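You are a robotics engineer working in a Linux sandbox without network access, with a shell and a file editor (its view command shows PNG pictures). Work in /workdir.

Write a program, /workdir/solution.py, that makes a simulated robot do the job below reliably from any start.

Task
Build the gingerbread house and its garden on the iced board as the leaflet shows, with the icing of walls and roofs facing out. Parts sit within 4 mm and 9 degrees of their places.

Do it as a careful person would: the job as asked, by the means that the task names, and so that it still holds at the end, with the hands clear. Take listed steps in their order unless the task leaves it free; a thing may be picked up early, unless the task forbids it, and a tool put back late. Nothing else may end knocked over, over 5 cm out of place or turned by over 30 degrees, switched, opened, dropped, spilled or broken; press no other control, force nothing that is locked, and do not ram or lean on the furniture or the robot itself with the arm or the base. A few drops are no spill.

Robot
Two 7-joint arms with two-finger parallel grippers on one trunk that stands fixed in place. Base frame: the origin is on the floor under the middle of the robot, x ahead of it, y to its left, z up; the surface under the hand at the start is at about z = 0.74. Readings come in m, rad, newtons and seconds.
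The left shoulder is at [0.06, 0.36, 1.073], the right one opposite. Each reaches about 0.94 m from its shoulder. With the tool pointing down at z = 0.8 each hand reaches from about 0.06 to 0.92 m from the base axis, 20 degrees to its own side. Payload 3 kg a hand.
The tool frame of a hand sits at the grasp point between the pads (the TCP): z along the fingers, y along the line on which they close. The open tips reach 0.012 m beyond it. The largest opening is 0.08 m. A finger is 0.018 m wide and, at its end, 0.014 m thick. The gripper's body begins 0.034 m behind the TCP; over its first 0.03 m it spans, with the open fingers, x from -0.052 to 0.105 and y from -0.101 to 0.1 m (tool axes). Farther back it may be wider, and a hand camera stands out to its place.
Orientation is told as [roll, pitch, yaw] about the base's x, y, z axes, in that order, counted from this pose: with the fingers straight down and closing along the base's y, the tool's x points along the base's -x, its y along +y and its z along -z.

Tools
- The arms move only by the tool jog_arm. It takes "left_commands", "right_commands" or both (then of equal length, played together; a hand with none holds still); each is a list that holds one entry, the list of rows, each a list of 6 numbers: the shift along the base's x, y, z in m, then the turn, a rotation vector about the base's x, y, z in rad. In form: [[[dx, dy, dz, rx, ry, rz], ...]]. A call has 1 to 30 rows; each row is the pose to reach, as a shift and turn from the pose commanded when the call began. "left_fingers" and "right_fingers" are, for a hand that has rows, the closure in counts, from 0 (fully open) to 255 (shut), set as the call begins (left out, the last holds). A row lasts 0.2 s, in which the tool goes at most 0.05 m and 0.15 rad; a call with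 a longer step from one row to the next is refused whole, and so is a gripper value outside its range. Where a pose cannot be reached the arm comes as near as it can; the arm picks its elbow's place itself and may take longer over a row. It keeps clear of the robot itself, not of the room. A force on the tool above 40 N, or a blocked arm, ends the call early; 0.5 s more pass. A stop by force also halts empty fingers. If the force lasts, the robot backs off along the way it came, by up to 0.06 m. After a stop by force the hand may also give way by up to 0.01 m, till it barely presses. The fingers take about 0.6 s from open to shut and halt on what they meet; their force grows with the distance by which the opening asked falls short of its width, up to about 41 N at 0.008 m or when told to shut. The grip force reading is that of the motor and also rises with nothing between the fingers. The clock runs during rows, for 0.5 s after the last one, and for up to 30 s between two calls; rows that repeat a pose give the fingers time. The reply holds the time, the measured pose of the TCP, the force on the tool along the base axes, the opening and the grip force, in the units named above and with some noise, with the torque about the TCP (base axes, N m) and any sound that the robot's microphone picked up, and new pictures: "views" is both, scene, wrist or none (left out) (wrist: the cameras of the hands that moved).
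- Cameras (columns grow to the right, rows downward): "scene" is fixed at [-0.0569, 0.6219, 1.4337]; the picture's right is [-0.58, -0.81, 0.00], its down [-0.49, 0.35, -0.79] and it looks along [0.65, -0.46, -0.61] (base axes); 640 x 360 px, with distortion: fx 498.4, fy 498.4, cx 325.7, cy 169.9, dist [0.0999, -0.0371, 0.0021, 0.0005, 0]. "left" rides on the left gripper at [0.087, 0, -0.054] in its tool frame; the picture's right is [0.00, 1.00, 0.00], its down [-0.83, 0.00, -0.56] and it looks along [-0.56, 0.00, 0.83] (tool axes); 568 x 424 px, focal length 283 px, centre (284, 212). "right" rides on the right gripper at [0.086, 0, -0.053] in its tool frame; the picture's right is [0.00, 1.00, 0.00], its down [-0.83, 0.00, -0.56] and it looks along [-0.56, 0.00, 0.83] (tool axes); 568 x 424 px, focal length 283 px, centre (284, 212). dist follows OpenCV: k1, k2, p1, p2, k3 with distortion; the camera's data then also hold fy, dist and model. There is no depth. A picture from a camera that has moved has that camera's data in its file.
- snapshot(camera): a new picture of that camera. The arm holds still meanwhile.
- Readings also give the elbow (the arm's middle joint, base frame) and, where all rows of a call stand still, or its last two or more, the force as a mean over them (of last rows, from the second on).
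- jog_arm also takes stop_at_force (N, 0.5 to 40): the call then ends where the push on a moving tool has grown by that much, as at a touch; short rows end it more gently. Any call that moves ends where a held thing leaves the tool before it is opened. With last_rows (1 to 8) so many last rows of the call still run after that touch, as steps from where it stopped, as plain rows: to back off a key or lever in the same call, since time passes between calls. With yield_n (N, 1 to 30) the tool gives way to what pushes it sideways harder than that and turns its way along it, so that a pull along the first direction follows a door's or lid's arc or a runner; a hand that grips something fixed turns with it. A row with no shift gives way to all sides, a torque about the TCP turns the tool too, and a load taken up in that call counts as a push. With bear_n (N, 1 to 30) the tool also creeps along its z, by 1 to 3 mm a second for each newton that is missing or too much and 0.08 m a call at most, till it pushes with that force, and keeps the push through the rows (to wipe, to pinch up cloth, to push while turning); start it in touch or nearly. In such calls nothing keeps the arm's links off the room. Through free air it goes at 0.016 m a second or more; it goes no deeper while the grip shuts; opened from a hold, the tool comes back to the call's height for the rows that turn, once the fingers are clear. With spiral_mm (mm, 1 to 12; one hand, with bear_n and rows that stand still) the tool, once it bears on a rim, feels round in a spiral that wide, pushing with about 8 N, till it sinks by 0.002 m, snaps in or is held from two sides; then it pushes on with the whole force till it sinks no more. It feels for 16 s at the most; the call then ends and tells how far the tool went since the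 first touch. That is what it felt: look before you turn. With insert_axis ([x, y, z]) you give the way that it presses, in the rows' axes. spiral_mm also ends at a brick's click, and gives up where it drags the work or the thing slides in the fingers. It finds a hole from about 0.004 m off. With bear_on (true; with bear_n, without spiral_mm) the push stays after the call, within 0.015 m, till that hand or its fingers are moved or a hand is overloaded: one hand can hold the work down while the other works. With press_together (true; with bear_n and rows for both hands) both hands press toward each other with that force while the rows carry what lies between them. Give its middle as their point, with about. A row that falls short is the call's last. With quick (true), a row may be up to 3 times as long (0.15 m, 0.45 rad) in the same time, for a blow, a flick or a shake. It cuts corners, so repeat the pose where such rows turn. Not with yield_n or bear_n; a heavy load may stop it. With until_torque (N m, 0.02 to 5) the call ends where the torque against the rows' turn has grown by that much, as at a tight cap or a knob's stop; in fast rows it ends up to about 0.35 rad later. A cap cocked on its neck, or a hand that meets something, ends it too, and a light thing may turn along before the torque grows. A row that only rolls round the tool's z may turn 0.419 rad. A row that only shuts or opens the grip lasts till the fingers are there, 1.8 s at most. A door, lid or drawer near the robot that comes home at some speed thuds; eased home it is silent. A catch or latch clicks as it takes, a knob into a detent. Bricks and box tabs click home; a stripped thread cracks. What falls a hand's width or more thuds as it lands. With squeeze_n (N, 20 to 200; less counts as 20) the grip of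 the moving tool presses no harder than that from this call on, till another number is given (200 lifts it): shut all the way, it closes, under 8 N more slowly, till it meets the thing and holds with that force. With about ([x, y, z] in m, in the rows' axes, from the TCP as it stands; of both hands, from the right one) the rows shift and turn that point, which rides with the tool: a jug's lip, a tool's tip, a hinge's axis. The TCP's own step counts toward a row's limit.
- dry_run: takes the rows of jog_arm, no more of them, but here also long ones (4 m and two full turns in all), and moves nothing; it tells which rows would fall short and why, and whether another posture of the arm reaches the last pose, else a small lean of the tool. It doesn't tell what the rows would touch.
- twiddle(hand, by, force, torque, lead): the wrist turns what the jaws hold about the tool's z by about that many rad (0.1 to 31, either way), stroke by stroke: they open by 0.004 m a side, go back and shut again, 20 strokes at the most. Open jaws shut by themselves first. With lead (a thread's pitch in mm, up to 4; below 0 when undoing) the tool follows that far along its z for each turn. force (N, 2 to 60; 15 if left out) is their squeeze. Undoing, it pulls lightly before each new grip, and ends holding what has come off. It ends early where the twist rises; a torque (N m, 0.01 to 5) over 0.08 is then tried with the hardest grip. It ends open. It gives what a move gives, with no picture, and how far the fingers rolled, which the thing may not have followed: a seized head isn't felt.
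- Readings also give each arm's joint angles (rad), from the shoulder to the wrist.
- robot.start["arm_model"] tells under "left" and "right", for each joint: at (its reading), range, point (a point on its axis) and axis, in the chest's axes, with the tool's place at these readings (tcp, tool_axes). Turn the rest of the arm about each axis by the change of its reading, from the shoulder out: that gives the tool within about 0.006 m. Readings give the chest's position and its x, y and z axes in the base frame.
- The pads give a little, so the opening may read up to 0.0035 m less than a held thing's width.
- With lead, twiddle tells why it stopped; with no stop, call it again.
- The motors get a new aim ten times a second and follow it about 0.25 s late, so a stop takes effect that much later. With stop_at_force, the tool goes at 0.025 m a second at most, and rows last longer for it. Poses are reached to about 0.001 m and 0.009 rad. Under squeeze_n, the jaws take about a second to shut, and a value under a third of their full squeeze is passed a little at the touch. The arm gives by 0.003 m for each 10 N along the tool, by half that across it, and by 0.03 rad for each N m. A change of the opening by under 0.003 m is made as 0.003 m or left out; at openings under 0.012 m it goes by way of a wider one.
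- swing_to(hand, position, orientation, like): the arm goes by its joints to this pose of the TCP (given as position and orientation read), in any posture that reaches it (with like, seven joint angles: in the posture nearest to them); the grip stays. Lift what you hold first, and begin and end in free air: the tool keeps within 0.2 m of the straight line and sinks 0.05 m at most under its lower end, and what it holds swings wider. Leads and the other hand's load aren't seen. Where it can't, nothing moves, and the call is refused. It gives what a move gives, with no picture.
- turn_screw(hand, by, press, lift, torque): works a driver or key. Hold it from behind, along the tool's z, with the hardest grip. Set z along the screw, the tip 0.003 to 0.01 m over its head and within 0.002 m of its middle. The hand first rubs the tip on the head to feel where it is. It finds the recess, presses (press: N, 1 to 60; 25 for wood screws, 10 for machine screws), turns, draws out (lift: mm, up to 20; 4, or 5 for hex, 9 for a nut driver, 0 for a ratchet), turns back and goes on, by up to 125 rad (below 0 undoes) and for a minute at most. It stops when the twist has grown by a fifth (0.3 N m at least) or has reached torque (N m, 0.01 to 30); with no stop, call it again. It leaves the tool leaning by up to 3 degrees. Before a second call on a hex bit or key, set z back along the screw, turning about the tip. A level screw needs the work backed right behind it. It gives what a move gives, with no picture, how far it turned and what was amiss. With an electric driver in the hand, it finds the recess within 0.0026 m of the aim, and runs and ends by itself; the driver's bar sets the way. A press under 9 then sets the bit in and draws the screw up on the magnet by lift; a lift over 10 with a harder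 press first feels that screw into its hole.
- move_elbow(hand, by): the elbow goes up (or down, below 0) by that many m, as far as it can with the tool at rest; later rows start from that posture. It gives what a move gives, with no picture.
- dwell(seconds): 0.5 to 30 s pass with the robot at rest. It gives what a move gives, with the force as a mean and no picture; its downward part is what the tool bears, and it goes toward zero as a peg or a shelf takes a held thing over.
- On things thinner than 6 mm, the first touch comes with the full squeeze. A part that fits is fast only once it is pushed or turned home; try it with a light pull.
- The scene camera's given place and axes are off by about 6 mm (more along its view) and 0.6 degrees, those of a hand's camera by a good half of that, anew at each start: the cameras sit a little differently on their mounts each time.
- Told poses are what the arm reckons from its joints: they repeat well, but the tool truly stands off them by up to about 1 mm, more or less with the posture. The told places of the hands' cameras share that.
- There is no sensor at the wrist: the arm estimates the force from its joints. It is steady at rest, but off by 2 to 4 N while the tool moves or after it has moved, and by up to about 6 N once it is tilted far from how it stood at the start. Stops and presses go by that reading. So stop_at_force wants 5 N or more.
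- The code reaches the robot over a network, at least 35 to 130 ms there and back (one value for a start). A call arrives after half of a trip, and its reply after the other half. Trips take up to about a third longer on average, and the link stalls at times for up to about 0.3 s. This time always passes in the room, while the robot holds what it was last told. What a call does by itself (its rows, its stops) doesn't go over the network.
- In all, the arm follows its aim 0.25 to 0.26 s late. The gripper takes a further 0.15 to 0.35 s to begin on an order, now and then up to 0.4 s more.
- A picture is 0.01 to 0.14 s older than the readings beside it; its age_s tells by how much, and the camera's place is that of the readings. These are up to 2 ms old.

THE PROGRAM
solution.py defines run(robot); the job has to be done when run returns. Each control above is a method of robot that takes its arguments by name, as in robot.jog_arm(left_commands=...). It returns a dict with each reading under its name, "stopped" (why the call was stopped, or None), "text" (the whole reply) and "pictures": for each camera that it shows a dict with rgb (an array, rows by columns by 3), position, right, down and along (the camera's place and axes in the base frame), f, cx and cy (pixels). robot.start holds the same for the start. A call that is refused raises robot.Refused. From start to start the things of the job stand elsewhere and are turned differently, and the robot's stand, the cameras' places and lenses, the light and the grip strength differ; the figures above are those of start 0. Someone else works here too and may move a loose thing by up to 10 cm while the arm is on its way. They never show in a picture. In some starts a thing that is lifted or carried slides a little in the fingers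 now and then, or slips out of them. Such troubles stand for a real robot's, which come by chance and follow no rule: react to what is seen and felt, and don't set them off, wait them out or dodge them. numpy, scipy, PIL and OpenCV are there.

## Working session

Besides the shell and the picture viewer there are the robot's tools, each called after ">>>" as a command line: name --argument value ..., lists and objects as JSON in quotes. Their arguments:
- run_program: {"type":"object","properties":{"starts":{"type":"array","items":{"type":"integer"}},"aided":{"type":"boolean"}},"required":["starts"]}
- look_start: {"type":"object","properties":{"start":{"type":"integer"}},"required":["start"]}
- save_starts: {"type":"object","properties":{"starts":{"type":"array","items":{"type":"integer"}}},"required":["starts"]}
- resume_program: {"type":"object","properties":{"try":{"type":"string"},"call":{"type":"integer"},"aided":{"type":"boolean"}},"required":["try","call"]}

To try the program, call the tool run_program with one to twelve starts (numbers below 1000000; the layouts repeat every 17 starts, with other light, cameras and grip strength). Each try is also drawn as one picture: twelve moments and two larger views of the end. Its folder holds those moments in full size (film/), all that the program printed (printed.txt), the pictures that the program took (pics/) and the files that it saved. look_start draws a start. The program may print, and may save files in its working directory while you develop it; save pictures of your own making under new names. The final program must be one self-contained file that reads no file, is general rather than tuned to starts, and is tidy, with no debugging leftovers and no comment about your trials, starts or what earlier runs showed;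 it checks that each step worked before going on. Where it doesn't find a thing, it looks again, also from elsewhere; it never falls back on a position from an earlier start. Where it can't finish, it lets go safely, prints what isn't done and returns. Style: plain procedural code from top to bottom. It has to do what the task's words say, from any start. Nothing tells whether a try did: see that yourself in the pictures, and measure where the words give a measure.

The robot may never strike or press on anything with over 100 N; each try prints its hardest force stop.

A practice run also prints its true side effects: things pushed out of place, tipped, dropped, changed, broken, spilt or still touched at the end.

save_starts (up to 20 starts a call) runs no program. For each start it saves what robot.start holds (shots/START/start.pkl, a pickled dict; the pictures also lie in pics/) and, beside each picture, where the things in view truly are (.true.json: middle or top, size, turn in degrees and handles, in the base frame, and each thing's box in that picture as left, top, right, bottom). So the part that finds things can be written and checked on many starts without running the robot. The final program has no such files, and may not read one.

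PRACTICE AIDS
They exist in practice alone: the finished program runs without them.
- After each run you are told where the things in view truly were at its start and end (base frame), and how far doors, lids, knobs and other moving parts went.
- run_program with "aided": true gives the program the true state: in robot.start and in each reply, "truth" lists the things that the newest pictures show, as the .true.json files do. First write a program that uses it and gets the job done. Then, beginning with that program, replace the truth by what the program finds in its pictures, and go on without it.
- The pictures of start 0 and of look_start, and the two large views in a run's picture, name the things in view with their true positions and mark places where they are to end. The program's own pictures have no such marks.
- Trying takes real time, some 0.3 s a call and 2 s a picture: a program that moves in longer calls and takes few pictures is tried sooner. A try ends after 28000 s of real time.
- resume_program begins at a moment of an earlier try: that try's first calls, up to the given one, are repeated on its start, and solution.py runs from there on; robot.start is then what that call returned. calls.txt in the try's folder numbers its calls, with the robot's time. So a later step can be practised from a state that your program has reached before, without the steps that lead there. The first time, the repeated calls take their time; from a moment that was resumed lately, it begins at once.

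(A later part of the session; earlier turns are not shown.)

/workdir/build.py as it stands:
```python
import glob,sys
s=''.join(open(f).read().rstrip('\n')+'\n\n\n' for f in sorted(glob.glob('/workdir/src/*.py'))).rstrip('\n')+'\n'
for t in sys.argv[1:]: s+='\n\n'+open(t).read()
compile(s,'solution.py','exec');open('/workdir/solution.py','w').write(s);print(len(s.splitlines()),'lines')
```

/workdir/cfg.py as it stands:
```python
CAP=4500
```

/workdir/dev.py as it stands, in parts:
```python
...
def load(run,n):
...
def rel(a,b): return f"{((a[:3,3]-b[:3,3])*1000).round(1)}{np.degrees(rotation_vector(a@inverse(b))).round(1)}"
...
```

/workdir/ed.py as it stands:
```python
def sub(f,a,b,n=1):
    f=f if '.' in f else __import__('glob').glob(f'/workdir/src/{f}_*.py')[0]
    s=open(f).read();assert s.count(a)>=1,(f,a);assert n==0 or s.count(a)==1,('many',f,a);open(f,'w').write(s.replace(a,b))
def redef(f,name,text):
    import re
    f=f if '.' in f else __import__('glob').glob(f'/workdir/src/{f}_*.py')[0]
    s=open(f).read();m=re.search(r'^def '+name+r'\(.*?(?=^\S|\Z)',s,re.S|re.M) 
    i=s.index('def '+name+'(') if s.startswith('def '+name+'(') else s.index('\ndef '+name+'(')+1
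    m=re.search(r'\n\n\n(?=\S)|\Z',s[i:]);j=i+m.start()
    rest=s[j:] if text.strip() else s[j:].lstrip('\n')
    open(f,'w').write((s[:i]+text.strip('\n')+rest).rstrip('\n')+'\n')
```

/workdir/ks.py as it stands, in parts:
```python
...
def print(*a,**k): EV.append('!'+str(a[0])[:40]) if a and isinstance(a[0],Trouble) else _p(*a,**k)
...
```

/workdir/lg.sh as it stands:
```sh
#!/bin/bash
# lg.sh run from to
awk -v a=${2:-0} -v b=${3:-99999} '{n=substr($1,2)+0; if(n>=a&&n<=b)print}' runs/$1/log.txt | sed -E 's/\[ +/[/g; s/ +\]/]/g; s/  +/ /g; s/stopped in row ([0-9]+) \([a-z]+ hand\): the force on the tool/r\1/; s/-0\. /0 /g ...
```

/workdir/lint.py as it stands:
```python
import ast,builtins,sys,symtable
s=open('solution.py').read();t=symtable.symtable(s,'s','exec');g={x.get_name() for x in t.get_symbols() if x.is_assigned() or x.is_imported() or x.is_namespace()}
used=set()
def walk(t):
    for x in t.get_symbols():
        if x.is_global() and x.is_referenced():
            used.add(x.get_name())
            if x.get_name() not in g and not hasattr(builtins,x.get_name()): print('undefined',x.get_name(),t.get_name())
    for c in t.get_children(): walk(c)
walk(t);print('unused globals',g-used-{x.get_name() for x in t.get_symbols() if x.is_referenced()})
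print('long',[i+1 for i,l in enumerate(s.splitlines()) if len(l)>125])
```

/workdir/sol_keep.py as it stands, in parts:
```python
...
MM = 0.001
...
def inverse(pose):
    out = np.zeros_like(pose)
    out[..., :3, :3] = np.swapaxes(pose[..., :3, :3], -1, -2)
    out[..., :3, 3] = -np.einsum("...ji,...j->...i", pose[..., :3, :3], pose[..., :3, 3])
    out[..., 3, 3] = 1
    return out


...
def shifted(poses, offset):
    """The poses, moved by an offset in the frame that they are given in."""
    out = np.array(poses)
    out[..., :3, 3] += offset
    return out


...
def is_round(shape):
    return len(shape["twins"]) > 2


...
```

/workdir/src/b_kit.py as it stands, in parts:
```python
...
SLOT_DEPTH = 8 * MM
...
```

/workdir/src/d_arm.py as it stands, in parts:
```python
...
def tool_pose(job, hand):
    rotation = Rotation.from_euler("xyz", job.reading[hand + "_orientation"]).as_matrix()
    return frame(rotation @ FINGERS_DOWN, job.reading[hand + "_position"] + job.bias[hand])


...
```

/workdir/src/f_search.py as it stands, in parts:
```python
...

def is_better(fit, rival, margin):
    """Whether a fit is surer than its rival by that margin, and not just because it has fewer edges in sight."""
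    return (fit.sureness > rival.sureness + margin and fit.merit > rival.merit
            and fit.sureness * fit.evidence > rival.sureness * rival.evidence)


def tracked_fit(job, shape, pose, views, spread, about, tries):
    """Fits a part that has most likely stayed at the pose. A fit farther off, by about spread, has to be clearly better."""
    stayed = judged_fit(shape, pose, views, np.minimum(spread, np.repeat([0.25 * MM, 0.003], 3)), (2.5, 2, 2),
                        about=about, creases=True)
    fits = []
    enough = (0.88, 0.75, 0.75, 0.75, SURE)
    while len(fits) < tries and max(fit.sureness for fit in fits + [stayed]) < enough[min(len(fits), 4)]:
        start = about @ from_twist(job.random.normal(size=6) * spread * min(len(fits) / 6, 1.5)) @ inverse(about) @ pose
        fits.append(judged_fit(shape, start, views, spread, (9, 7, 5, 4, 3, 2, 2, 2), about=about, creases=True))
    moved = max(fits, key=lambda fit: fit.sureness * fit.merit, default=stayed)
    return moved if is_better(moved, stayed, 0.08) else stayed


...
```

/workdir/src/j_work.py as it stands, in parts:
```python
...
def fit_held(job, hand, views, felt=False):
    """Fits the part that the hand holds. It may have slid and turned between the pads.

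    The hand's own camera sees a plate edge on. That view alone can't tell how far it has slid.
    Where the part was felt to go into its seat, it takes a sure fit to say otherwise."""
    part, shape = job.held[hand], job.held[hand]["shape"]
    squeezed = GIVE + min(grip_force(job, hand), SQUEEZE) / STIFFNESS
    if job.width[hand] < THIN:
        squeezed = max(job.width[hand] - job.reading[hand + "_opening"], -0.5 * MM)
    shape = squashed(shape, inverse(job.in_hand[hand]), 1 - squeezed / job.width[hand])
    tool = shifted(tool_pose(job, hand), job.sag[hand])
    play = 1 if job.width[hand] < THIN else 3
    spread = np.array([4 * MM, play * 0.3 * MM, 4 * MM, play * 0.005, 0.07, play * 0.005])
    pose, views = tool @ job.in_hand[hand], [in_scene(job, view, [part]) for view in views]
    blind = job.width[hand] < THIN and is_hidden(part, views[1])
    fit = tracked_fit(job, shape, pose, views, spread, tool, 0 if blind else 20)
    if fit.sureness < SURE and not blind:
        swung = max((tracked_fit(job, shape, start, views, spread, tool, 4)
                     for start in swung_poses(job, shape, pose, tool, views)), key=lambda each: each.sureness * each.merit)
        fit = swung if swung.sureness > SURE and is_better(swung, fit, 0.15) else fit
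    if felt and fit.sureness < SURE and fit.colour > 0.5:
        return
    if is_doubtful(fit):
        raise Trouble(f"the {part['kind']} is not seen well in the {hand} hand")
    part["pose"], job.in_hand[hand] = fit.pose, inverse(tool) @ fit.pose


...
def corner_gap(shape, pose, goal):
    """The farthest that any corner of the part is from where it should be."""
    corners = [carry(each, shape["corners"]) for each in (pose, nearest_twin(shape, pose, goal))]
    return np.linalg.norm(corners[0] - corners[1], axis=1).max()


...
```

```bash
cd /workdir; export OMP_NUM_THREADS=1 OPENBLAS_NUM_THREADS=1; cat > t95.py <<'E'
from dev import *
import dev,sys
tf=dev.tracked_fit;R=[]
def t(*a):
    r=tf(*a);R.append(r);return r
dev.tracked_fit=t
for a in sys.argv[1:]:
  run,n=a.split(':')
  for seed in (1,2):
    job,vs,d=load(run,f'{int(n):04d}_held');job.random=np.random.default_rng(seed);R.clear()
    hand=d['hand'];p=job.held[hand]
    tool=shifted(tool_pose(job,hand),job.sag[hand]);job.in_hand[hand]=inverse(tool)@d['start'];p['pose']=d['start']
    fit_held(job,hand,vs)
    f=[r for r in R if r.pose is p['pose']][0]
    print(a,p['kind'],'tracked',f'{R[0].sureness:.2f} n{R[0].evidence}',rel(R[0].pose,d['start']),'' if f is R[0] else f'SWUNG {f.sureness:.2f} n{f.evidence} '+rel(f.pose,d['start']))
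E
python t95.py 041_start138:760 027_start138:692 027_start138:696 041_start165:368 041_start165:372 041_start165:589 041_start165:592 025_start127:530 042_start174:762 042_start174:792 042_start174:813 020_start127:412
```

```text
041_start138:760 yellow gumdrop tracked 0.45 n99 [-0.   0.2 -0.1][0. 0. 0.] SWUNG 0.63 n73 [-1.5  1.1  2.5][ -2.9 -10.3  -0.1]
041_start138:760 yellow gumdrop tracked 0.54 n95 [-0.2  0.3 -0.1][-0.7 -3.   0.2] SWUNG 0.71 n73 [-3.3  2.1  5.9][ -6.3 -20.8  -0. ]
027_start138:692 yellow gumdrop tracked 0.47 n104 [ 0.   0.3 -0.1][0. 0. 0.] SWUNG 0.63 n77 [-0.6  0.9  2.9][ -6.7 -17.7  -0.2]
027_start138:692 yellow gumdrop tracked 0.47 n104 [ 0.   0.3 -0.1][0. 0. 0.] SWUNG 0.67 n74 [-3.5  2.2  6.3][ -8.3 -25.1  -0.2]
027_start138:696 yellow gumdrop tracked 0.44 n102 [-0.  -0.3  0.1][-0. -0. -0.] SWUNG 0.64 n71 [-0.6  0.3  3.1][ -6.4 -18.2   0. ]
027_start138:696 yellow gumdrop tracked 0.44 n102 [-0.  -0.3  0.1][-0. -0. -0.] 
041_start165:368 chimney tracked 0.56 n167 [-3.   0.1  2.5][-0.4  1.2  0.5] 
041_start165:368 chimney tracked 0.59 n166 [-3.2  0.6  2.6][0.4 1.3 0.6] 
041_start165:372 chimney tracked 0.56 n158 [-0.7  0.5  3.5][-0.1 -2.2  1.6] 
041_start165:372 chimney tracked 0.55 n161 [-1.   0.3  2.8][ 0.2 -1.2 -1.4] 
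041_start165:589 yellow gumdrop tracked 0.61 n64 [-0.8  0.4  1. ][-4.8 -4.2 -0.7] 
041_start165:589 yellow gumdrop tracked 0.45 n90 [ 2.3 -1.3 -2.8][-1.2 -2.8  0.8] 
041_start165:592 yellow gumdrop tracked 0.49 n38 [-2.9  3.4  0.3][2.3 2.1 0.6] 
041_start165:592 yellow gumdrop tracked 0.45 n44 [-1.3  0.7 -0.3][-2.8  1.6  0.5] 
025_start127:530 red gumdrop tracked 0.34 n118 [-0.4  0.3  3.7][-1.6 -5.3 -1. ] SWUNG 0.71 n156 [12.2 -3.1 19.8][-28.6 -90.9  -0.6]
025_start127:530 red gumdrop tracked 0.34 n108 [4.8 0.1 2.6][ 1.5 -4.  -1.2] SWUNG 0.73 n153 [12.  -3.1 19.5][-28.5 -89.8   0.1]
042_start174:762 yellow gumdrop tracked 0.50 n101 [ 3.5 -0.9  4.4][ 1.1 -1.6  0.6] 
042_start174:762 yellow gumdrop tracked 0.48 n102 [ 2.4 -1.3  4. ][-1.4 -2.4 -1.2] 
042_start174:792 yellow gumdrop tracked 0.32 n104 [0.1 0.2 0.1][ 0. -0.  0.] SWUNG 0.66 n74 [-1.2  0.5  5.2][ -6.9 -22.4   0.1]
042_start174:792 yellow gumdrop tracked 0.41 n112 [-1.   1.1 -0.8][1.1 3.  0.1] SWUNG 0.68 n68 [-3.1  0.8  7.2][ -7.6 -25.    0. ]
042_start174:813 yellow gumdrop tracked 0.42 n125 [-0.1 -0.1 -0.1][ 0. -0.  0.] SWUNG 0.59 n139 [13.3 -3.9 -0.8][-21.1 -66.6   0.9]
042_start174:813 yellow gumdrop tracked 0.51 n118 [-0.  -0.5 -2.1][-0.   5.5  0.7] 
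020_start127:412 short fir foot tracked 0.30 n335 [  0.4   0.9 -11.1][-5.5 -0.2  0.6] SWUNG 0.79 n389 [ -0.1 -11.7 -12.7][-20.6   0.1  -0.1]
020_start127:412 short fir foot tracked 0.44 n262 [  0.6  -8.6 -15.2][-0.3 -0.4 -0.6] SWUNG 0.80 n386 [ -0.1 -11.7 -12.6][-20.5   0.1  -0.1]
```

```bash
cd /workdir; export OMP_NUM_THREADS=1 OPENBLAS_NUM_THREADS=1; cat > e33.py <<'E'
from ed import *
redef('f','is_better','''
def is_better(fit, rival, margin, factor):
    """Whether a fit is surer than its rival by that margin, and finds more points of its edges by that factor."""
    return (fit.sureness > rival.sureness + margin and fit.merit > rival.merit
            and fit.sureness * fit.evidence > factor * rival.sureness * rival.evidence)
''')
sub('f','is_better(moved, stayed, 0.08)','is_better(moved, stayed, 0.08, 1)')
sub('j','is_better(swung, fit, 0.15)','is_better(swung, fit, 0.15, 1.25)')
E
python e33.py; python build.py; python lint.py; python t95.py 041_start138:760 027_start138:692 027_start138:696  025_start127:530 042_start169:454 029_start145:618; ./lg.sh 042_start170 0 9999 190 | grep -B8 -A6 TROUBLE | cut -c1-190; python build.py cfg.py tail_log.py
```

```text
2904 lines
unused globals {'run'}
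long []
041_start138:760 yellow gumdrop tracked 0.45 n99 [-0.   0.2 -0.1][0. 0. 0.] 
041_start138:760 yellow gumdrop tracked 0.54 n95 [-0.2  0.3 -0.1][-0.7 -3.   0.2] 
027_start138:692 yellow gumdrop tracked 0.47 n104 [ 0.   0.3 -0.1][0. 0. 0.] 
027_start138:692 yellow gumdrop tracked 0.47 n104 [ 0.   0.3 -0.1][0. 0. 0.] 
027_start138:696 yellow gumdrop tracked 0.44 n102 [-0.  -0.3  0.1][-0. -0. -0.] 
027_start138:696 yellow gumdrop tracked 0.44 n102 [-0.  -0.3  0.1][-0. -0. -0.] 
025_start127:530 red gumdrop tracked 0.34 n118 [-0.4  0.3  3.7][-1.6 -5.3 -1. ] SWUNG 0.71 n156 [12.2 -3.1 19.8][-28.6 -90.9  -0.6]
025_start127:530 red gumdrop tracked 0.34 n108 [4.8 0.1 2.6][ 1.5 -4.  -1.2] SWUNG 0.73 n153 [12.  -3.1 19.5][-28.5 -89.8   0.1]
042_start169:454 short fir foot tracked 0.34 n276 [ 0.2 -2.4 -6.4][ 4.4 -0.  -0.2] SWUNG 0.82 n317 [  0.3 -16.6 -16.6][-26.7  -0.2   0. ]
042_start169:454 short fir foot tracked 0.35 n268 [  0.6  -4.3 -12.5][ 3.4 -0.4 -0.6] SWUNG 0.80 n322 [  0.3 -16.6 -16.4][-26.8  -0.1   0. ]
029_start145:618 red gumdrop tracked 0.34 n114 [11.8  0.8 -1.1][ -0.8 -13.5   1.4] SWUNG 0.66 n129 [-4.5  0.6  3. ][ 0.4 43.2 -0.3]
029_start145:618 red gumdrop tracked 0.35 n115 [10.7  1.  -1.2][  0.2 -10.7   1.3] SWUNG 0.57 n137 [-7.5  0.4  6.3][ 0.8 57.5 -0.4]
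[222 426s] held s0.38 n81 stay/1 ch [0. -0.1 0.][0. 0. -0.] goal [0.1 0. 11.][0.2 -0.1 -0.1] TRUE[-1.4 -0.4 -2.4] y35 tilt2
[223 426s] STOP left r5 changed by as much F [0.4, -0.3, 1.9] at [0.5863, 0.0511, 0.7997]
[226 431s] held s0.42 n84 stay/1 ch [0. -0.1 0.][0 0. -0.] goal [0.1 -0.4 9.3][0.2 -0.1 -0.1] TRUE[-1.4 -0.9 -2.6] y35 tilt2
[230 435s] held s0.35 n84 stay/1 ch [0. -0.1 -0.][0. 0. -0.] goal [0.4 -0.6 11.1][-0.1 0.2 0.] TRUE[-1.8 -0.8 -2.4] y35 tilt2
[231 435s] STOP left r5 changed by as much F [0.3, 0.5, 2.7] at [0.5869, 0.0506, 0.7998]
[234 439s] held s0.56 n83 stay/1 ch [-0.3 0.2 -0.][0 0 0.] goal [0.1 -1.2 9.2][-0.1 0.1 0.1] TRUE[-0.5 -0.2 -2.6] y35 tilt2
[239 444s] held s0.69 n116 stay/5 ch [0 0.3 0.][0. 0 0.] goal [-0.5 0.3 89.1][0.3 -0.2 -0.] TRUE[-0.8 0.4 -0.4] y35 tilt2
[243 447s] held s0.32 n70 stay/1 ch [0 0 -0.][0 0. 0.] goal [-0.6 0.7 28.8][-0.1 0.2 -0.] TRUE[-0.8 -1.1 -2.1] y35 tilt2
[246 451s] TROUBLE the door is not seen well in the left hand s0.23 n77
[248 463s] watch 7s ('[705.1 -137.5 1041.5][-12.4 -143.3 -52.4]', np.float64(0.05))
[252 466s] held s0.67 n114 stay/5 ch [-0.1 -0.3 -0.1][0. 0. 0.] goal [-0.4 0.7 61.1][0 0.3 0.] TRUE[-1. -0.1 -1.5] y35 tilt2
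[256 470s] held s0.56 n79 stay/1 ch [0 -0.1 -0.1][0. 0. -0.] goal [-0.6 1.1 32.][0 0.3 -0.] TRUE[-0.8 -0.5 -2.4] y35 tilt2
[256 470s] STEP door
[256 470s] PLAN door 0s l w6 p[7 -1 38] z[-0.84 0. -0.55] c0.0 > l w6 p[7 -1 38] z[0.69 0.48 -0.55] c2.6 g5.0 s1.0 GOAL
[260 486s] watch 11s ('[734.9 -189.1 972.4][-82.1 116.9 99.7]', np.float64(0.09))
3011 lines
```

>>> run_program --starts '[174,172,173,175,176,177]' --aided true

```text
start 174: the program ran to its end; ended at 1846 s after 902 calls; force stops 0; side effects: none; picture: runs/043_start174/film.png
truly, at the start (base frame, m): gingerbread side wall middle [0.73, 0.345, 0.781], turned -90.0 degrees; gingerbread side wall middle [0.73, -0.145, 0.781], turned -90.0 degrees; gingerbread door gable middle [0.805, 0.345, 0.796], turned -90.0 degrees; gingerbread window gable middle [0.805, -0.145, 0.796], turned -90.0 degrees; gingerbread roof middle [0.557, 0.586, 0.75], turned 120.0 degrees; gingerbread roof middle [0.545, -0.143, 0.75], turned 120.0 degrees; gingerbread ridge middle [0.66, 0.345, 0.763], turned -90.0 degrees; gingerbread chimney middle [0.595, 0.355, 0.76], turned 165.0 degrees; gingerbread door middle [0.59, -0.31, 0.769], turned -90.0 degrees; tall fir foot middle [0.73, 0.485, 0.788], turned -90.0 degrees; tall fir tip middle [0.805, 0.485, 0.79], turned -90.0 degrees; short fir foot middle [0.73, -0.285, 0.776], turned -90.0 degrees; short fir tip middle [0.805, -0.285, 0.777], turned -90.0 degrees; gingerbread fence middle [0.66, -0.12, 0.764], turned -90.0 degrees; gingerbread fence middle [0.66, -0.23, 0.764], turned -90.0 degrees; gumdrop middle [0.535, 0.284, 0.752], turned -78.0 degrees
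truly, at the end (base frame, m): gingerbread side wall middle [0.709, 0.132, 0.791], turned -180.0 degrees; gingerbread side wall middle [0.709, 0.066, 0.791], turned 0.0 degrees; gingerbread door gable middle [0.667, 0.099, 0.814], turned -90.0 degrees; gingerbread window gable middle [0.752, 0.1, 0.814], turned 91.0 degrees; gingerbread roof middle [0.71, 0.063, 0.848], turned -89.0 degrees; gingerbread roof middle [0.709, 0.135, 0.848], turned -89.0 degrees; gingerbread ridge middle [0.709, 0.099, 0.865], turned 1.0 degrees; gingerbread chimney middle [0.709, 0.099, 0.89], turned 90.0 degrees; gingerbread door middle [0.643, 0.105, 0.779], turned 35.0 degrees; tall fir foot middle [0.709, 0.208, 0.798], turned -90.0 degrees; tall fir tip middle [0.71, 0.207, 0.808], turned 0.0 degrees; short fir foot middle [0.709, -0.009, 0.786], turned -90.0 degrees; short fir tip middle [0.709, -0.009, 0.795], turned 0.0 degrees; gingerbread fence middle [0.58, 0.193, 0.774], turned -90.0 degrees; gingerbread fence middle [0.58, 0.007, 0.774], turned -90.0 degrees; gumdrop middle [0.612, 0.13, 0.766], turned -98.0 degrees
The house and its garden are built.
902 calls 2572s real 445s cpu 621MB

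start 172: the program ran to its end; ended at 1684 s after 814 calls; force stops 0; side effects: none; picture: runs/043_start172/film.png
truly, at the start (base frame, m): gingerbread side wall middle [0.68, 0.345, 0.781], turned -90.0 degrees; gingerbread side wall middle [0.68, -0.145, 0.781], turned -90.0 degrees; gingerbread door gable middle [0.755, 0.345, 0.796], turned -90.0 degrees; gingerbread window gable middle [0.755, -0.145, 0.796], turned -90.0 degrees; gingerbread roof middle [0.514, 0.424, 0.75], turned -45.0 degrees; gingerbread roof middle [0.49, -0.202, 0.75], turned -125.0 degrees; gingerbread ridge middle [0.61, 0.345, 0.763], turned -90.0 degrees; gingerbread chimney middle [0.901, 0.401, 0.76], turned -15.0 degrees; gingerbread door middle [0.54, -0.31, 0.769], turned -90.0 degrees; tall fir foot middle [0.68, 0.485, 0.788], turned -90.0 degrees; tall fir tip middle [0.755, 0.485, 0.79], turned -90.0 degrees; short fir foot middle [0.68, -0.285, 0.776], turned -90.0 degrees; short fir tip middle [0.755, -0.285, 0.777], turned -90.0 degrees; gingerbread fence middle [0.61, -0.12, 0.764], turned -90.0 degrees; gingerbread fence middle [0.61, -0.23, 0.764], turned -90.0 degrees; gumdrop middle [0.532, 0.554, 0.752], turned -95.0 degrees
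truly, at the end (base frame, m): gingerbread side wall middle [0.66, 0.133, 0.791], turned -180.0 degrees; gingerbread side wall middle [0.66, 0.067, 0.791], turned 0.0 degrees; gingerbread door gable middle [0.617, 0.101, 0.814], turned -90.0 degrees; gingerbread window gable middle [0.703, 0.101, 0.814], turned 90.0 degrees; gingerbread roof middle [0.662, 0.137, 0.848], turned -90.0 degrees; gingerbread roof middle [0.66, 0.065, 0.848], turned 90.0 degrees; gingerbread ridge middle [0.66, 0.101, 0.865], turned 0.0 degrees; gingerbread chimney middle [0.66, 0.1, 0.89], turned -90.0 degrees; gingerbread door middle [0.593, 0.104, 0.779], turned 35.0 degrees; tall fir foot middle [0.66, 0.209, 0.798], turned -90.0 degrees; tall fir tip middle [0.66, 0.209, 0.808], turned 0.0 degrees; short fir foot middle [0.66, -0.008, 0.786], turned -90.0 degrees; short fir tip middle [0.661, -0.008, 0.795], turned 0.0 degrees; gingerbread fence middle [0.53, 0.193, 0.774], turned -90.0 degrees; gingerbread fence middle [0.531, 0.007, 0.774], turned -90.0 degrees; gumdrop middle [0.562, 0.13, 0.766], turned 81.0 degrees
the roof is not seen where it was
The house and its garden are built.
814 calls 2333s real 334s cpu 425MB

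start 173: the program ran to its end; ended at 1967 s after 978 calls; force stops 0; side effects: none; picture: runs/043_start173/film.png
truly, at the start (base frame, m): gingerbread side wall middle [0.78, 0.245, 0.781], turned -90.0 degrees; gingerbread side wall middle [0.78, -0.245, 0.781], turned -90.0 degrees; gingerbread door gable middle [0.855, 0.245, 0.796], turned -90.0 degrees; gingerbread window gable middle [0.855, -0.245, 0.796], turned -90.0 degrees; gingerbread roof middle [0.579, 0.332, 0.75], turned 1.0 degrees; gingerbread roof middle [0.649, -0.55, 0.75], turned 121.0 degrees; gingerbread ridge middle [0.71, 0.245, 0.763], turned -90.0 degrees; gingerbread chimney middle [0.917, 0.288, 0.76], turned 94.0 degrees; gingerbread door middle [0.64, -0.41, 0.769], turned -90.0 degrees; tall fir foot middle [0.78, 0.385, 0.788], turned -90.0 degrees; tall fir tip middle [0.855, 0.385, 0.79], turned -90.0 degrees; short fir foot middle [0.78, -0.385, 0.776], turned -90.0 degrees; short fir tip middle [0.855, -0.385, 0.777], turned -90.0 degrees; gingerbread fence middle [0.71, -0.22, 0.764], turned -90.0 degrees; gingerbread fence middle [0.71, -0.33, 0.764], turned -90.0 degrees; gumdrop middle [0.687, 0.438, 0.752], turned 65.0 degrees
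truly, at the end (base frame, m): gingerbread side wall middle [0.759, 0.033, 0.791], turned 180.0 degrees; gingerbread side wall middle [0.76, -0.033, 0.791], turned 0.0 degrees; gingerbread door gable middle [0.716, 0.0, 0.814], turned -90.0 degrees; gingerbread window gable middle [0.803, 0.0, 0.814], turned 90.0 degrees; gingerbread roof middle [0.76, 0.036, 0.848], turned -90.0 degrees; gingerbread roof middle [0.761, -0.036, 0.848], turned -90.0 degrees; gingerbread ridge middle [0.76, -0.001, 0.865], turned 0.0 degrees; gingerbread chimney middle [0.759, 0.0, 0.89], turned 90.0 degrees; gingerbread door middle [0.693, 0.005, 0.779], turned 35.0 degrees; tall fir foot middle [0.76, 0.108, 0.798], turned -91.0 degrees; tall fir tip middle [0.761, 0.109, 0.808], turned -1.0 degrees; short fir foot middle [0.76, -0.109, 0.786], turned -90.0 degrees; short fir tip middle [0.759, -0.109, 0.795], turned 0.0 degrees; gingerbread fence middle [0.63, 0.093, 0.774], turned -90.0 degrees; gingerbread fence middle [0.63, -0.093, 0.774], turned -90.0 degrees; gumdrop middle [0.661, -0.03, 0.766], turned -116.0 degrees
the roof slipped out of the right hand
the chimney is not seen where it was
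the left hand did not get hold of the yellow gumdrop: the fingers shut to 8 mm
The house and its garden are built.
978 calls 2655s real 427s cpu 446MB

start 175: the program ran to its end; ended at 1533 s after 768 calls; force stops 0; side effects: none; picture: runs/043_start175/film.png
truly, at the start (base frame, m): gingerbread side wall middle [0.68, 0.245, 0.781], turned -90.0 degrees; gingerbread side wall middle [0.68, -0.245, 0.781], turned -90.0 degrees; gingerbread door gable middle [0.755, 0.245, 0.796], turned -90.0 degrees; gingerbread window gable middle [0.755, -0.245, 0.796], turned -90.0 degrees; gingerbread roof middle [0.492, 0.261, 0.75], turned -33.0 degrees; gingerbread roof middle [0.481, -0.249, 0.75], turned 166.0 degrees; gingerbread ridge middle [0.61, 0.245, 0.763], turned -90.0 degrees; gingerbread chimney middle [0.835, 0.345, 0.76], turned 43.0 degrees; gingerbread door middle [0.54, -0.41, 0.769], turned -90.0 degrees; tall fir foot middle [0.68, 0.385, 0.788], turned -90.0 degrees; tall fir tip middle [0.755, 0.385, 0.79], turned -90.0 degrees; short fir foot middle [0.68, -0.385, 0.776], turned -90.0 degrees; short fir tip middle [0.755, -0.385, 0.777], turned -90.0 degrees; gingerbread fence middle [0.61, -0.22, 0.764], turned -90.0 degrees; gingerbread fence middle [0.61, -0.33, 0.764], turned -90.0 degrees; gumdrop middle [0.439, 0.41, 0.752], turned -3.0 degrees
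truly, at the end (base frame, m): gingerbread side wall middle [0.66, 0.033, 0.791], turned -180.0 degrees; gingerbread side wall middle [0.66, -0.033, 0.791], turned 0.0 degrees; gingerbread door gable middle [0.617, 0.001, 0.814], turned -90.0 degrees; gingerbread window gable middle [0.703, 0.001, 0.814], turned 90.0 degrees; gingerbread roof middle [0.66, 0.037, 0.848], turned -90.0 degrees; gingerbread roof middle [0.66, -0.035, 0.848], turned -90.0 degrees; gingerbread ridge middle [0.66, 0.001, 0.865], turned 0.0 degrees; gingerbread chimney middle [0.66, 0.0, 0.89], turned -90.0 degrees; gingerbread door middle [0.593, 0.005, 0.779], turned 35.0 degrees; tall fir foot middle [0.66, 0.109, 0.798], turned -90.0 degrees; tall fir tip middle [0.659, 0.109, 0.808], turned 0.0 degrees; short fir foot middle [0.66, -0.108, 0.786], turned -90.0 degrees; short fir tip middle [0.659, -0.108, 0.795], turned 0.0 degrees; gingerbread fence middle [0.53, 0.092, 0.774], turned -90.0 degrees; gingerbread fence middle [0.53, -0.093, 0.774], turned -90.0 degrees; gumdrop middle [0.561, -0.03, 0.766], turned -150.0 degrees
the right hand cannot make way
The house and its garden are built.
768 calls 2299s real 383s cpu 435MB

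start 176: the program ran to its end; ended at 2247 s after 1064 calls; force stops 0; side effects: none; picture: runs/043_start176/film.png
truly, at the start (base frame, m): gingerbread side wall middle [0.73, 0.395, 0.781], turned -90.0 degrees; gingerbread side wall middle [0.73, -0.095, 0.781], turned -90.0 degrees; gingerbread door gable middle [0.805, 0.395, 0.796], turned -90.0 degrees; gingerbread window gable middle [0.805, -0.095, 0.796], turned -90.0 degrees; gingerbread roof middle [0.531, 0.428, 0.75], turned -172.0 degrees; gingerbread roof middle [0.53, -0.09, 0.75], turned 34.0 degrees; gingerbread ridge middle [0.66, 0.395, 0.763], turned -90.0 degrees; gingerbread chimney middle [0.535, 0.534, 0.76], turned -123.0 degrees; gingerbread door middle [0.59, -0.26, 0.769], turned -90.0 degrees; tall fir foot middle [0.73, 0.535, 0.788], turned -90.0 degrees; tall fir tip middle [0.805, 0.535, 0.79], turned -90.0 degrees; short fir foot middle [0.73, -0.235, 0.776], turned -90.0 degrees; short fir tip middle [0.805, -0.235, 0.777], turned -90.0 degrees; gingerbread fence middle [0.66, -0.07, 0.764], turned -90.0 degrees; gingerbread fence middle [0.66, -0.18, 0.764], turned -90.0 degrees; gumdrop middle [0.506, 0.252, 0.752], turned -47.0 degrees
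truly, at the end (base frame, m): gingerbread side wall middle [0.71, 0.183, 0.791], turned 180.0 degrees; gingerbread side wall middle [0.71, 0.117, 0.791], turned 0.0 degrees; gingerbread door gable middle [0.668, 0.151, 0.814], turned -90.0 degrees; gingerbread window gable middle [0.753, 0.15, 0.814], turned 90.0 degrees; gingerbread roof middle [0.71, 0.187, 0.848], turned 90.0 degrees; gingerbread roof middle [0.711, 0.114, 0.848], turned 90.0 degrees; gingerbread ridge middle [0.711, 0.15, 0.865], turned 0.0 degrees; gingerbread chimney middle [0.71, 0.149, 0.89], turned -90.0 degrees; gingerbread door middle [0.643, 0.155, 0.779], turned 35.0 degrees; tall fir foot middle [0.71, 0.258, 0.798], turned -91.0 degrees; tall fir tip middle [0.71, 0.258, 0.808], turned -1.0 degrees; short fir foot middle [0.71, 0.042, 0.786], turned -90.0 degrees; short fir tip middle [0.71, 0.042, 0.795], turned 0.0 degrees; gingerbread fence middle [0.58, 0.243, 0.774], turned -90.0 degrees; gingerbread fence middle [0.58, 0.057, 0.774], turned -90.0 degrees; gumdrop middle [0.611, 0.18, 0.766], turned -48.0 degrees
the short fir foot does not go in
the red gumdrop slipped out of the right hand
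the yellow gumdrop has slid too far in the right hand
the yellow gumdrop has slid too far in the left hand
The house and its garden are built.
1064 calls 3347s real 786s cpu 886MB

start 177: the program ran to its end; ended at 1778 s after 922 calls; force stops 0; side effects: none; picture: runs/043_start177/film.png
truly, at the start (base frame, m): gingerbread side wall middle [0.78, 0.345, 0.781], turned -90.0 degrees; gingerbread side wall middle [0.78, -0.145, 0.781], turned -90.0 degrees; gingerbread door gable middle [0.855, 0.345, 0.796], turned -90.0 degrees; gingerbread window gable middle [0.855, -0.145, 0.796], turned -90.0 degrees; gingerbread roof middle [0.617, 0.506, 0.75], turned 159.0 degrees; gingerbread roof middle [0.598, -0.177, 0.75], turned 124.0 degrees; gingerbread ridge middle [0.71, 0.345, 0.763], turned -90.0 degrees; gingerbread chimney middle [0.67, 0.284, 0.76], turned 76.0 degrees; gingerbread door middle [0.64, -0.31, 0.769], turned -90.0 degrees; tall fir foot middle [0.78, 0.485, 0.788], turned -90.0 degrees; tall fir tip middle [0.855, 0.485, 0.79], turned -90.0 degrees; short fir foot middle [0.78, -0.285, 0.776], turned -90.0 degrees; short fir tip middle [0.855, -0.285, 0.777], turned -90.0 degrees; gingerbread fence middle [0.71, -0.12, 0.764], turned -90.0 degrees; gingerbread fence middle [0.71, -0.23, 0.764], turned -90.0 degrees; gumdrop middle [0.595, 0.312, 0.752], turned 82.0 degrees
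truly, at the end (base frame, m): gingerbread side wall middle [0.76, 0.133, 0.791], turned -180.0 degrees; gingerbread side wall middle [0.76, 0.067, 0.791], turned 0.0 degrees; gingerbread door gable middle [0.718, 0.1, 0.814], turned -90.0 degrees; gingerbread window gable middle [0.804, 0.1, 0.814], turned 90.0 degrees; gingerbread roof middle [0.76, 0.064, 0.848], turned -90.0 degrees; gingerbread roof middle [0.76, 0.136, 0.848], turned 90.0 degrees; gingerbread ridge middle [0.761, 0.1, 0.865], turned 0.0 degrees; gingerbread chimney middle [0.76, 0.101, 0.89], turned -89.0 degrees; gingerbread door middle [0.693, 0.105, 0.779], turned 35.0 degrees; tall fir foot middle [0.76, 0.208, 0.798], turned -91.0 degrees; tall fir tip middle [0.76, 0.208, 0.808], turned -180.0 degrees; short fir foot middle [0.76, -0.007, 0.786], turned -90.0 degrees; short fir tip middle [0.761, -0.008, 0.795], turned 0.0 degrees; gingerbread fence middle [0.631, 0.192, 0.774], turned -90.0 degrees; gingerbread fence middle [0.63, 0.007, 0.774], turned -90.0 degrees; gumdrop middle [0.662, 0.13, 0.766], turned -11.0 degrees
the tall fir tip slipped out of the left hand
The house and its garden are built.
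922 calls 2541s real 359s cpu 469MB
```

```bash
cd /workdir; grep -h "END.*gumdrop" runs/043_*/log.txt | sed -E 's/.*END //; s/  +/ /g' | cut -c1-60 | paste - - - - | cut -c1-220; ./lg.sh 043_start176 0 9999 170 | grep -B9 -A3 "TROUBLE the yellow\|TROUBLE the short" | cut -c1-170
```

```text
left red gumdrop [-0. 0.2 -0. ][-0. 0. -0.]	right red gumdrop [-0.1 -0.2 0. ][-0. 0. -0.]	left yellow gumdrop [-0.1 -0.1 -0. ][-0. 0. -0.]	right yellow gumdrop [0. 0.2 0. ][-0. 0. -0.]
left red gumdrop [ 0.1 -0. 0.3][0.1 0.2 0. ]	right red gumdrop [-0.2 0.1 0.2][ 0.1 0.2 -0. ]	left yellow gumdrop [-0.3 0. 0.4][ 0.1 0.2 -0. ]	right yellow gumdrop [-0.1 0.1 0.4][ 0.1 0.2 -0. ]
left red gumdrop [0.1 0.1 0.3][ 0. 0.3 -0. ]	right red gumdrop [0.2 1.2 0.3][0. 0.3 0. ]	left yellow gumdrop [-0.2 -0. 0.5][ 0. 0.3 -0. ]	right yellow gumdrop [ 1.3 0.5 -1.8][ 0. 0.3 -0. ]
left red gumdrop [0.1 0.1 0.2][ 0. 0.1 -0. ]	right red gumdrop [-0.4 0.2 0.1][0. 0.1 0. ]	left yellow gumdrop [0.5 0.2 0.2][ 0. 0.1 -0. ]	right yellow gumdrop [ 0. -0.3 0.2][0. 0.1 0. ]
left red gumdrop [-0.2 0.3 0. ][ 0. 0. -0.]	right red gumdrop [-0.3 0. 0. ][0. 0. 0.]	left yellow gumdrop [-0.3 0. 0. ][ 0. 0. -0.]	right yellow gumdrop [-0.1 -0.1 0. ][ 0. 0. -0.]
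left red gumdrop [0. 0.2 0. ][-0. 0. -0.]	right red gumdrop [-0.1 0.3 0.1][-0. 0. -0.]	left yellow gumdrop [-0.2 0.2 0.1][-0. 0. -0.]	right yellow gumdrop [-0.1 -0. 0.1][-0. 0. -0.]
[411 762s] PLAN short fir foot 3s r w6 p[0 0 52] z[0 0 -1.] c0.3 g8.0 s0.0 > r w6 p[0 0 52] z[0. 0 -1.] c0.4 g4.9 s0.0 GOAL
[417 783s] watch 3s ('[437. 114.8 888.8][118.7 37. 73.5]', False)
[418 784s] grip s0.79 c1.0 n163 MOVED from 0.54/2 [-1.7 0.6 -0.1][0.7 1.3 2.3] TRUE[0.9 0 1.1] y-90 tilt0
[422 791s] opening 0.0061 w6.0 24.4 F [1.4, -1.9, 2.5]
[427 798s] held s0.86 n258 stay/2 ch [0. -0.2 0.3][-0.1 0. -0.] goal [0.4 -0.7 28.4][-0.2 -0.2 0.1] TRUE[-0.6 0.1 1.5] y-90 tilt1
[430 802s] held s0.81 n249 stay/2 ch [-0.2 -0.2 0.][0 0. -0.] goal [-0.7 -0.4 10.3][-0.2 -0.1 0.1] TRUE[0.5 -0.2 1.6] y-90 tilt1
[431 802s] STOP right r6 changed by as muc F [0.8, 0.0, 1.1] at [0.7093, 0.0408, 0.8129]
[434 806s] held s0.88 n252 stay/2 ch [0. 0 0.1][0 0. -0.] goal [-0.1 -0.9 8.][-0.2 -0.1 0.1] TRUE[-0.2 0.3 0.8] y-90 tilt1
[434 806s] DOUBTS [array([0.71, 0.11, 0.85])] 1s
[435 808s] TROUBLE the short fir foot does not go in s0.00 n0
[437 814s] watch 3s ('[428.2 44.2 899.5][-147.2 0.4 -103.1]', False)
[439 816s] held s0.76 n273 stay/2 ch [-0.1 -0.3 -0.][-0.1 0 0.] goal [0.3 0 13.4][0. 0.3 0.1] TRUE[-0.7 0.4 0.4] y-90 tilt1
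[460 849s] REVIEW roof [0 1.8 -0.1][-0.2 0.1 -0.1] s0.45
--
[851 1784s] held s0.71 n104 stay/3 ch [0 0. 0.][0 0. 0.] goal [0.1 -0.3 8.7][0.1 0. 0.] TRUE[32.5 0.6 -10.] y-48 tilt0
[854 1787s] held s0.76 n82 MOVED from 0.64/3 ch [0.8 -0.4 1.5][-3. -3.9 -0.1] goal [0.5 -0.5 2.5][-2.9 -3.8 -0.] TRUE[32.7 0.4 -3.6] y-48 tilt0
[858 1792s] PLACED yellow gumdrop s0.95 n124 stay/1 [-0.3 0. -2.5][0. 0. -0.] TRUE[32.9 0.3 1.2] y-48 tilt0
[858 1792s] STEP right yellow gumdrop
[858 1792s] PLAN yellow gumdrop 5s r w17 p[0 0 23] z[0. 0 -1.] c0.9 g8.0 s0.0 > r w17 p[0 0 23] z[0. 0 -1.] c1.1 g4.0 s0.0 GOAL
[864 1817s] watch 7s ('[434.6 362.3 870.9][90.5 62.8 -6.5]', False)
[865 1817s] grip s0.92 c1.0 n88 MOVED from 0.53/2 [2.2 0 0.3][-0.1 -0.2 0.] TRUE[-86.9 569.2 14.8] y-48 tilt0
[869 1824s] opening 0.0162 w17.2 6.6 F [0.7, -0.3, 0.9]
[876 1836s] held s0.77 n113 MOVED from 0.61/5 ch [-0.4 0 1.1][-3.2 -6. 0.2] goal [-0.6 0.4 28.8][-3.1 -5.9 -0.] TRUE[34.1 59.4 -27.4] y-48 tilt0
[876 1836s] TROUBLE the yellow gumdrop has slid too far in the right hand s0.77 n113
[878 1844s] watch 5s ('[507. 372.3 941.4][119.4 15.3 9.3]', False)
[880 1846s] held s0.73 n108 stay/5 ch [0. 0 -0.][0 0 -0.] goal [-0.6 0.4 28.8][-3.1 -5.9 -0.] TRUE[34.1 59.5 -27.4] y-48 tilt0
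[880 1846s] STEP right yellow gumdrop
--
[898 1894s] PLACED yellow gumdrop s0.94 n176 stay/1 [-0.3 0.3 0.][0 0. 0.] TRUE[58.5 276.9 15.2] y-48 tilt0
[898 1894s] STEP right yellow gumdrop
[898 1894s] PLAN yellow gumdrop 10s l w17 p[0 0 23] z[0 0 -1.] c0.9 g8.0 s0.0 > l w17 p[0 0 23] z[0. 0 -1.] c1.2 g4.0 s0.0 GOAL
[910 1934s] watch 5s ('[266.3 -62.7 899.2][-130.4 -34.8 -91.8]', False)
[911 1935s] grip s0.89 c1.0 n90 stay/1 [0 0.2 0.1][0 0 0.] TRUE[58.5 276.6 15.1] y-48 tilt0
[915 1942s] opening 0.0158 w17.2 7.9 F [1.0, 0.7, 2.0]
[922 1950s] held s0.79 n106 stay/2 ch [0 0.1 0.1][0. 0. -0.] goal [0. 0.1 27.7][0. -0.1 0.] TRUE[32.7 60.2 -26.4] y-48 tilt0
[925 1953s] held s0.77 n98 stay/2 ch [0.2 -0.1 0.1][0 0 0.] goal [0.7 0.4 11.8][0. -0.2 0.] TRUE[32. 59.9 -10.6] y-48 tilt0
[928 1957s] held s0.65 n46 MOVED from 0.55/5 ch [-1.2 -0.6 1.7][3.5 -5.1 0.1] goal [-1.5 -0.6 2.5][3.5 -5.3 0.] TRUE[35. 61.5 -1.1] y-48 tilt0
[929 1959s] TROUBLE the yellow gumdrop has slid too far in the left hand s0.00 n0
[931 1966s] watch 3s ('[435.1 -130.1 884.5][-81.7 -116.9 -100.3]', False)
[933 1967s] held s0.81 n118 MOVED from 0.70/3 ch [1.6 1.4 -1.3][1.2 -1.8 0.2] goal [0.5 0.6 13.3][4.8 -7.1 0.] TRUE[33.3 60.5 -11.8] y-48 tilt0
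[933 1967s] STEP right yellow gumdrop
```

View /workdir/runs/043_start176/film.png

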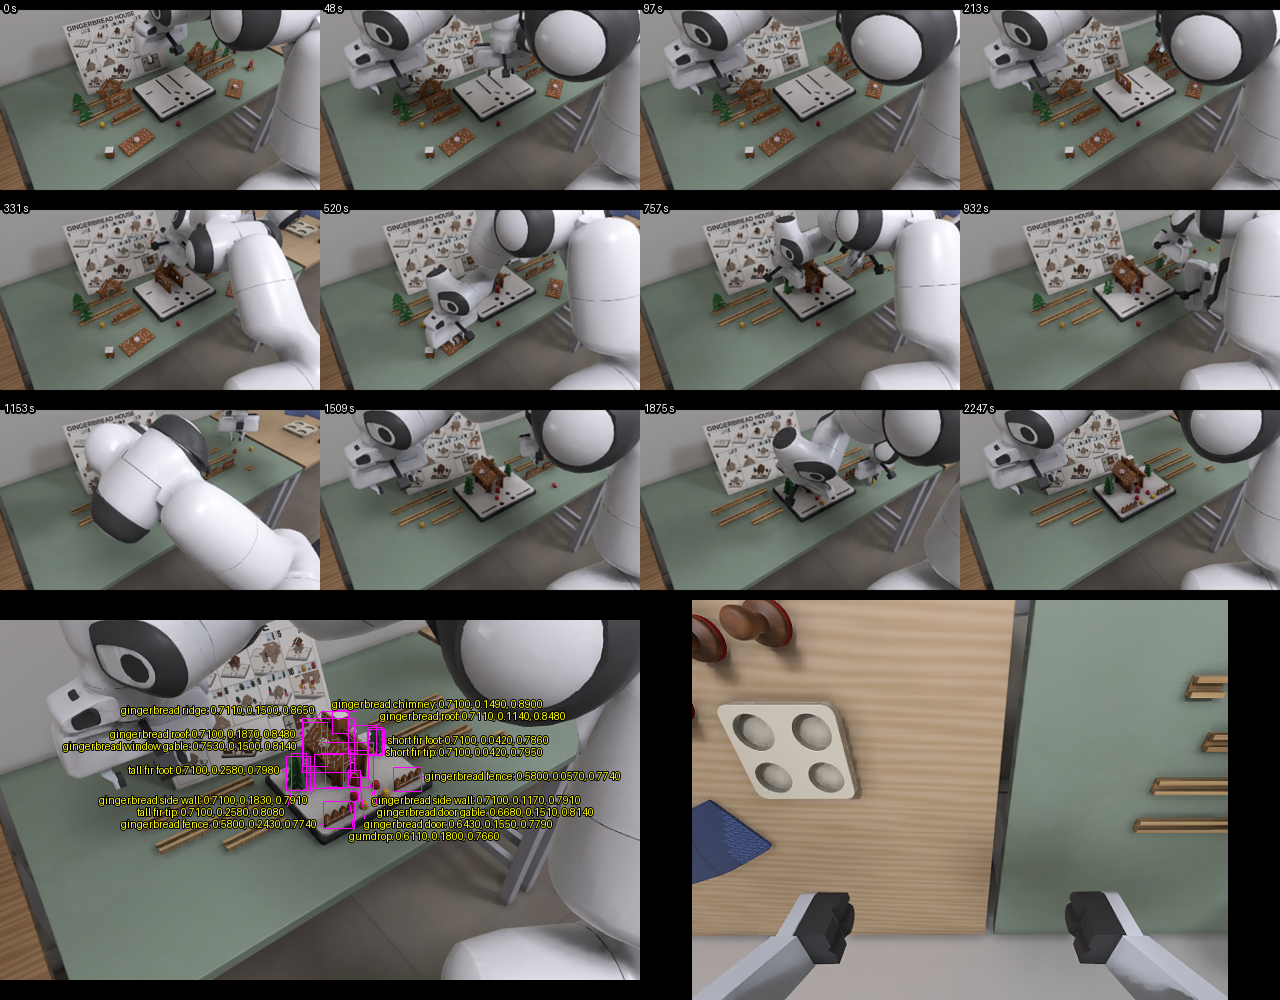

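```bash
cd /workdir; ./lg.sh 043_start176 933 990 150 | grep -v watch | head -14; ./lg.sh 043_start175 0 9999 170 | grep -B4 -A5 "TROUBLE" | cut -c1-170; ./lg.sh 043_start173 0 9999 170 | grep -B4 -A6 "TROUBLE the left" | cut -c1-170
```

```text
[933 1967s] held s0.81 n118 MOVED from 0.70/3 ch [1.6 1.4 -1.3][1.2 -1.8 0.2] goal [0.5 0.6 13.3][4.8 -7.1 0.] TRUE[33.3 60.5 -11.8] y-48 tilt0
[933 1967s] STEP right yellow gumdrop
[933 1967s] PLAN yellow gumdrop 68s l w17 p[0 2 21] z[0 -0.15 -0.99] c0.0 > l w17 p[0 2 21] z[-0.15 -0.02 -0.99] c0.0 g8.0 s0.0 REST
[944 2020s] held s0.81 n108 stay/2 ch [0 0 0.1][0 0. -0.] goal [-0.1 -0.1 19.5][-0.2 0.1 -0.] TRUE[39. 252.7 -4.3] y-48 tilt0
[947 2024s] held s0.79 n107 stay/2 ch [0 0 -0.][0. 0. -0.] goal [-0.1 -0.2 2.9][-0.1 0.1 -0.] TRUE[39. 252.8 12.3] y-48 tilt0
[950 2026s] held s0.79 n105 stay/2 ch [0. 0 0.1][0 0. -0.] goal [0 -0.5 1.5][-0.2 0.2 0.] TRUE[38.9 253.1 13.6] y-48 tilt0
[954 2032s] PLACED yellow gumdrop s0.94 n182 MOVED from 0.56/2 [-1.5 -1.3 0.][0 0 -0.] TRUE[40.4 253.9 15.2] y-48 tilt0
[954 2032s] STEP right yellow gumdrop
[954 2032s] PLAN yellow gumdrop 10s l w17 p[0 0 23] z[0. 0 -1.] c0.9 g8.0 s0.0 > l w17 p[0 0 23] z[0. 0 -1.] c1.2 g4.0 s0.0 GOAL
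[959 2050s] grip s0.90 c1.0 n91 stay/1 [0.2 0.3 0.2][0 0 0.] TRUE[40.3 253.6 14.9] y-48 tilt0
[963 2057s] opening 0.0158 w17.2 9.0 F [1.2, 0.3, 0.4]
[968 2064s] held s0.80 n115 stay/2 ch [0.2 0.1 0.2][0. 0 -0.] goal [0.1 0.2 27.5][0. 0.1 0.] TRUE[32.5 60.2 -26.3] y-48 tilt0
[971 2067s] held s0.79 n111 stay/2 ch [0 0.2 -0.][0. 0. -0.] goal [0.1 0.1 11.][0.1 0.1 0.] TRUE[32.5 60.3 -9.8] y-48 tilt0
[974 2071s] held s0.69 n66 stay/5 ch [0. 0 0.][0. 0 -0.] goal [0.1 0 0.4][0.2 0.1 0.] TRUE[32.6 60.4 0.8] y-48 tilt0
[69 109s] CALIB 0.71 4s [618.9 0.1 761.][0 -0.1 -0.] [('[0.9 1.3 2.5][0 -0.2 -0.5]', array([0.2, 0.1, -0.2]), array([-0.7, 0.4, -0.7])), ('[1.8 3.1 7.8][-0.1 0 0.2]', arr
[98 200s] NEAR [0.44 0.41 0.76] 2s missing [] 0
[98 200s] STEP left wall
[98 200s] PLAN side wall 6s l w6 p[-10 0 73] z[0 -0.26 -0.97] c0.8 g5.4 s0.0 > l w6 p[-10 0 73] z[-0.26 0 -0.97] c0.8 g8.0 s0.0 GOAL
[102 217s] TROUBLE the right hand cannot make way s0.94 n1489
[102 217s] STEP left wall
[102 217s] PLAN side wall 5s l w6 p[-10 0 73] z[0 -0.26 -0.97] c0.8 g5.4 s0.0 > l w6 p[-10 0 73] z[-0.26 0 -0.97] c0.8 g8.0 s0.0 GOAL
[108 265s] watch 1s ('[585.4 -247.8 896.5][18.2 139.7 97.6]', False)
[109 266s] grip s0.87 c1.0 n121 stay/2 [0 0.2 -0.1][0.1 -0.1 0.] TRUE[0.6 -0.2 1.1] y-90 tilt0
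[113 274s] opening 0.0054 w6.0 17.1 F [1.0, -0.3, -0.3]
[823 1677s] STEP right yellow gumdrop
[823 1677s] PLAN yellow gumdrop 5s l w17 p[0 0 23] z[0. 0 -1.] c0.9 g8.0 s0.0 > l w17 p[0 0 23] z[0. 0 -1.] c1.1 g4.0 s0.0 GOAL
[827 1692s] watch 3s ('[786.6 -190.6 852.5][97.5 -107.2 -101.4]', False)
[828 1692s] grip s0.91 c1.0 n87 MOVED from 0.19/2 [-1.3 -0.7 -0.1][-0.2 -0.4 0.] TRUE[26.2 -466.3 14.6] y-93 tilt0
[835 1704s] TROUBLE the left hand did not get hold of the yellow gumdrop: the fingers shut to 8 mm s0.91 n87
[865 1753s] REVIEW yellow gumdrop lost s0.00
[865 1753s] search yellow gumdrop s0.97 [731.2 475.9 739.9][0.7 -2.6 19.5]
[865 1753s] NEAR [0.64 0.5 0.76] 2s missing [] 0
[865 1753s] STEP right yellow gumdrop
[865 1753s] PLAN yellow gumdrop 5s l w17 p[0 0 23] z[0. 0. -1.] c0.9 g8.0 s0.0 > l w17 p[0 0 23] z[0. 0 -1.] c1.1 g4.0 s0.0 GOAL
[873 1785s] watch 5s ('[486.8 -275.4 872.6][-82.3 -116.7 -99.6]', False)
```

```bash
cd /workdir; cat > e34.py <<'E'
from ed import *
redef('j','is_home','''
def is_home(part, stop):
    """Whether the held part may be let go at the stop. What is halfway into its slot or hole drops in by itself.

    A gumdrop's lean is hard to see, so it is judged by its foot."""
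    shape, pose = part["shape"], part["pose"]
    if is_round(shape):
        return np.linalg.norm((pose - stop.pose)[:3, 3]) < 4 * MM and corner_gap(shape, pose, stop.pose) < 7 * MM
    return corner_gap(shape, pose, stop.pose) < (4.8 * MM if shape["plate"] and stop.rise == SLOT_DEPTH else 3.5 * MM)
''')
E
python e34.py; python build.py; python lint.py; python build.py cfg.py tail_log.py
```

```text
2907 lines
unused globals {'run'}
long []
3014 lines
```

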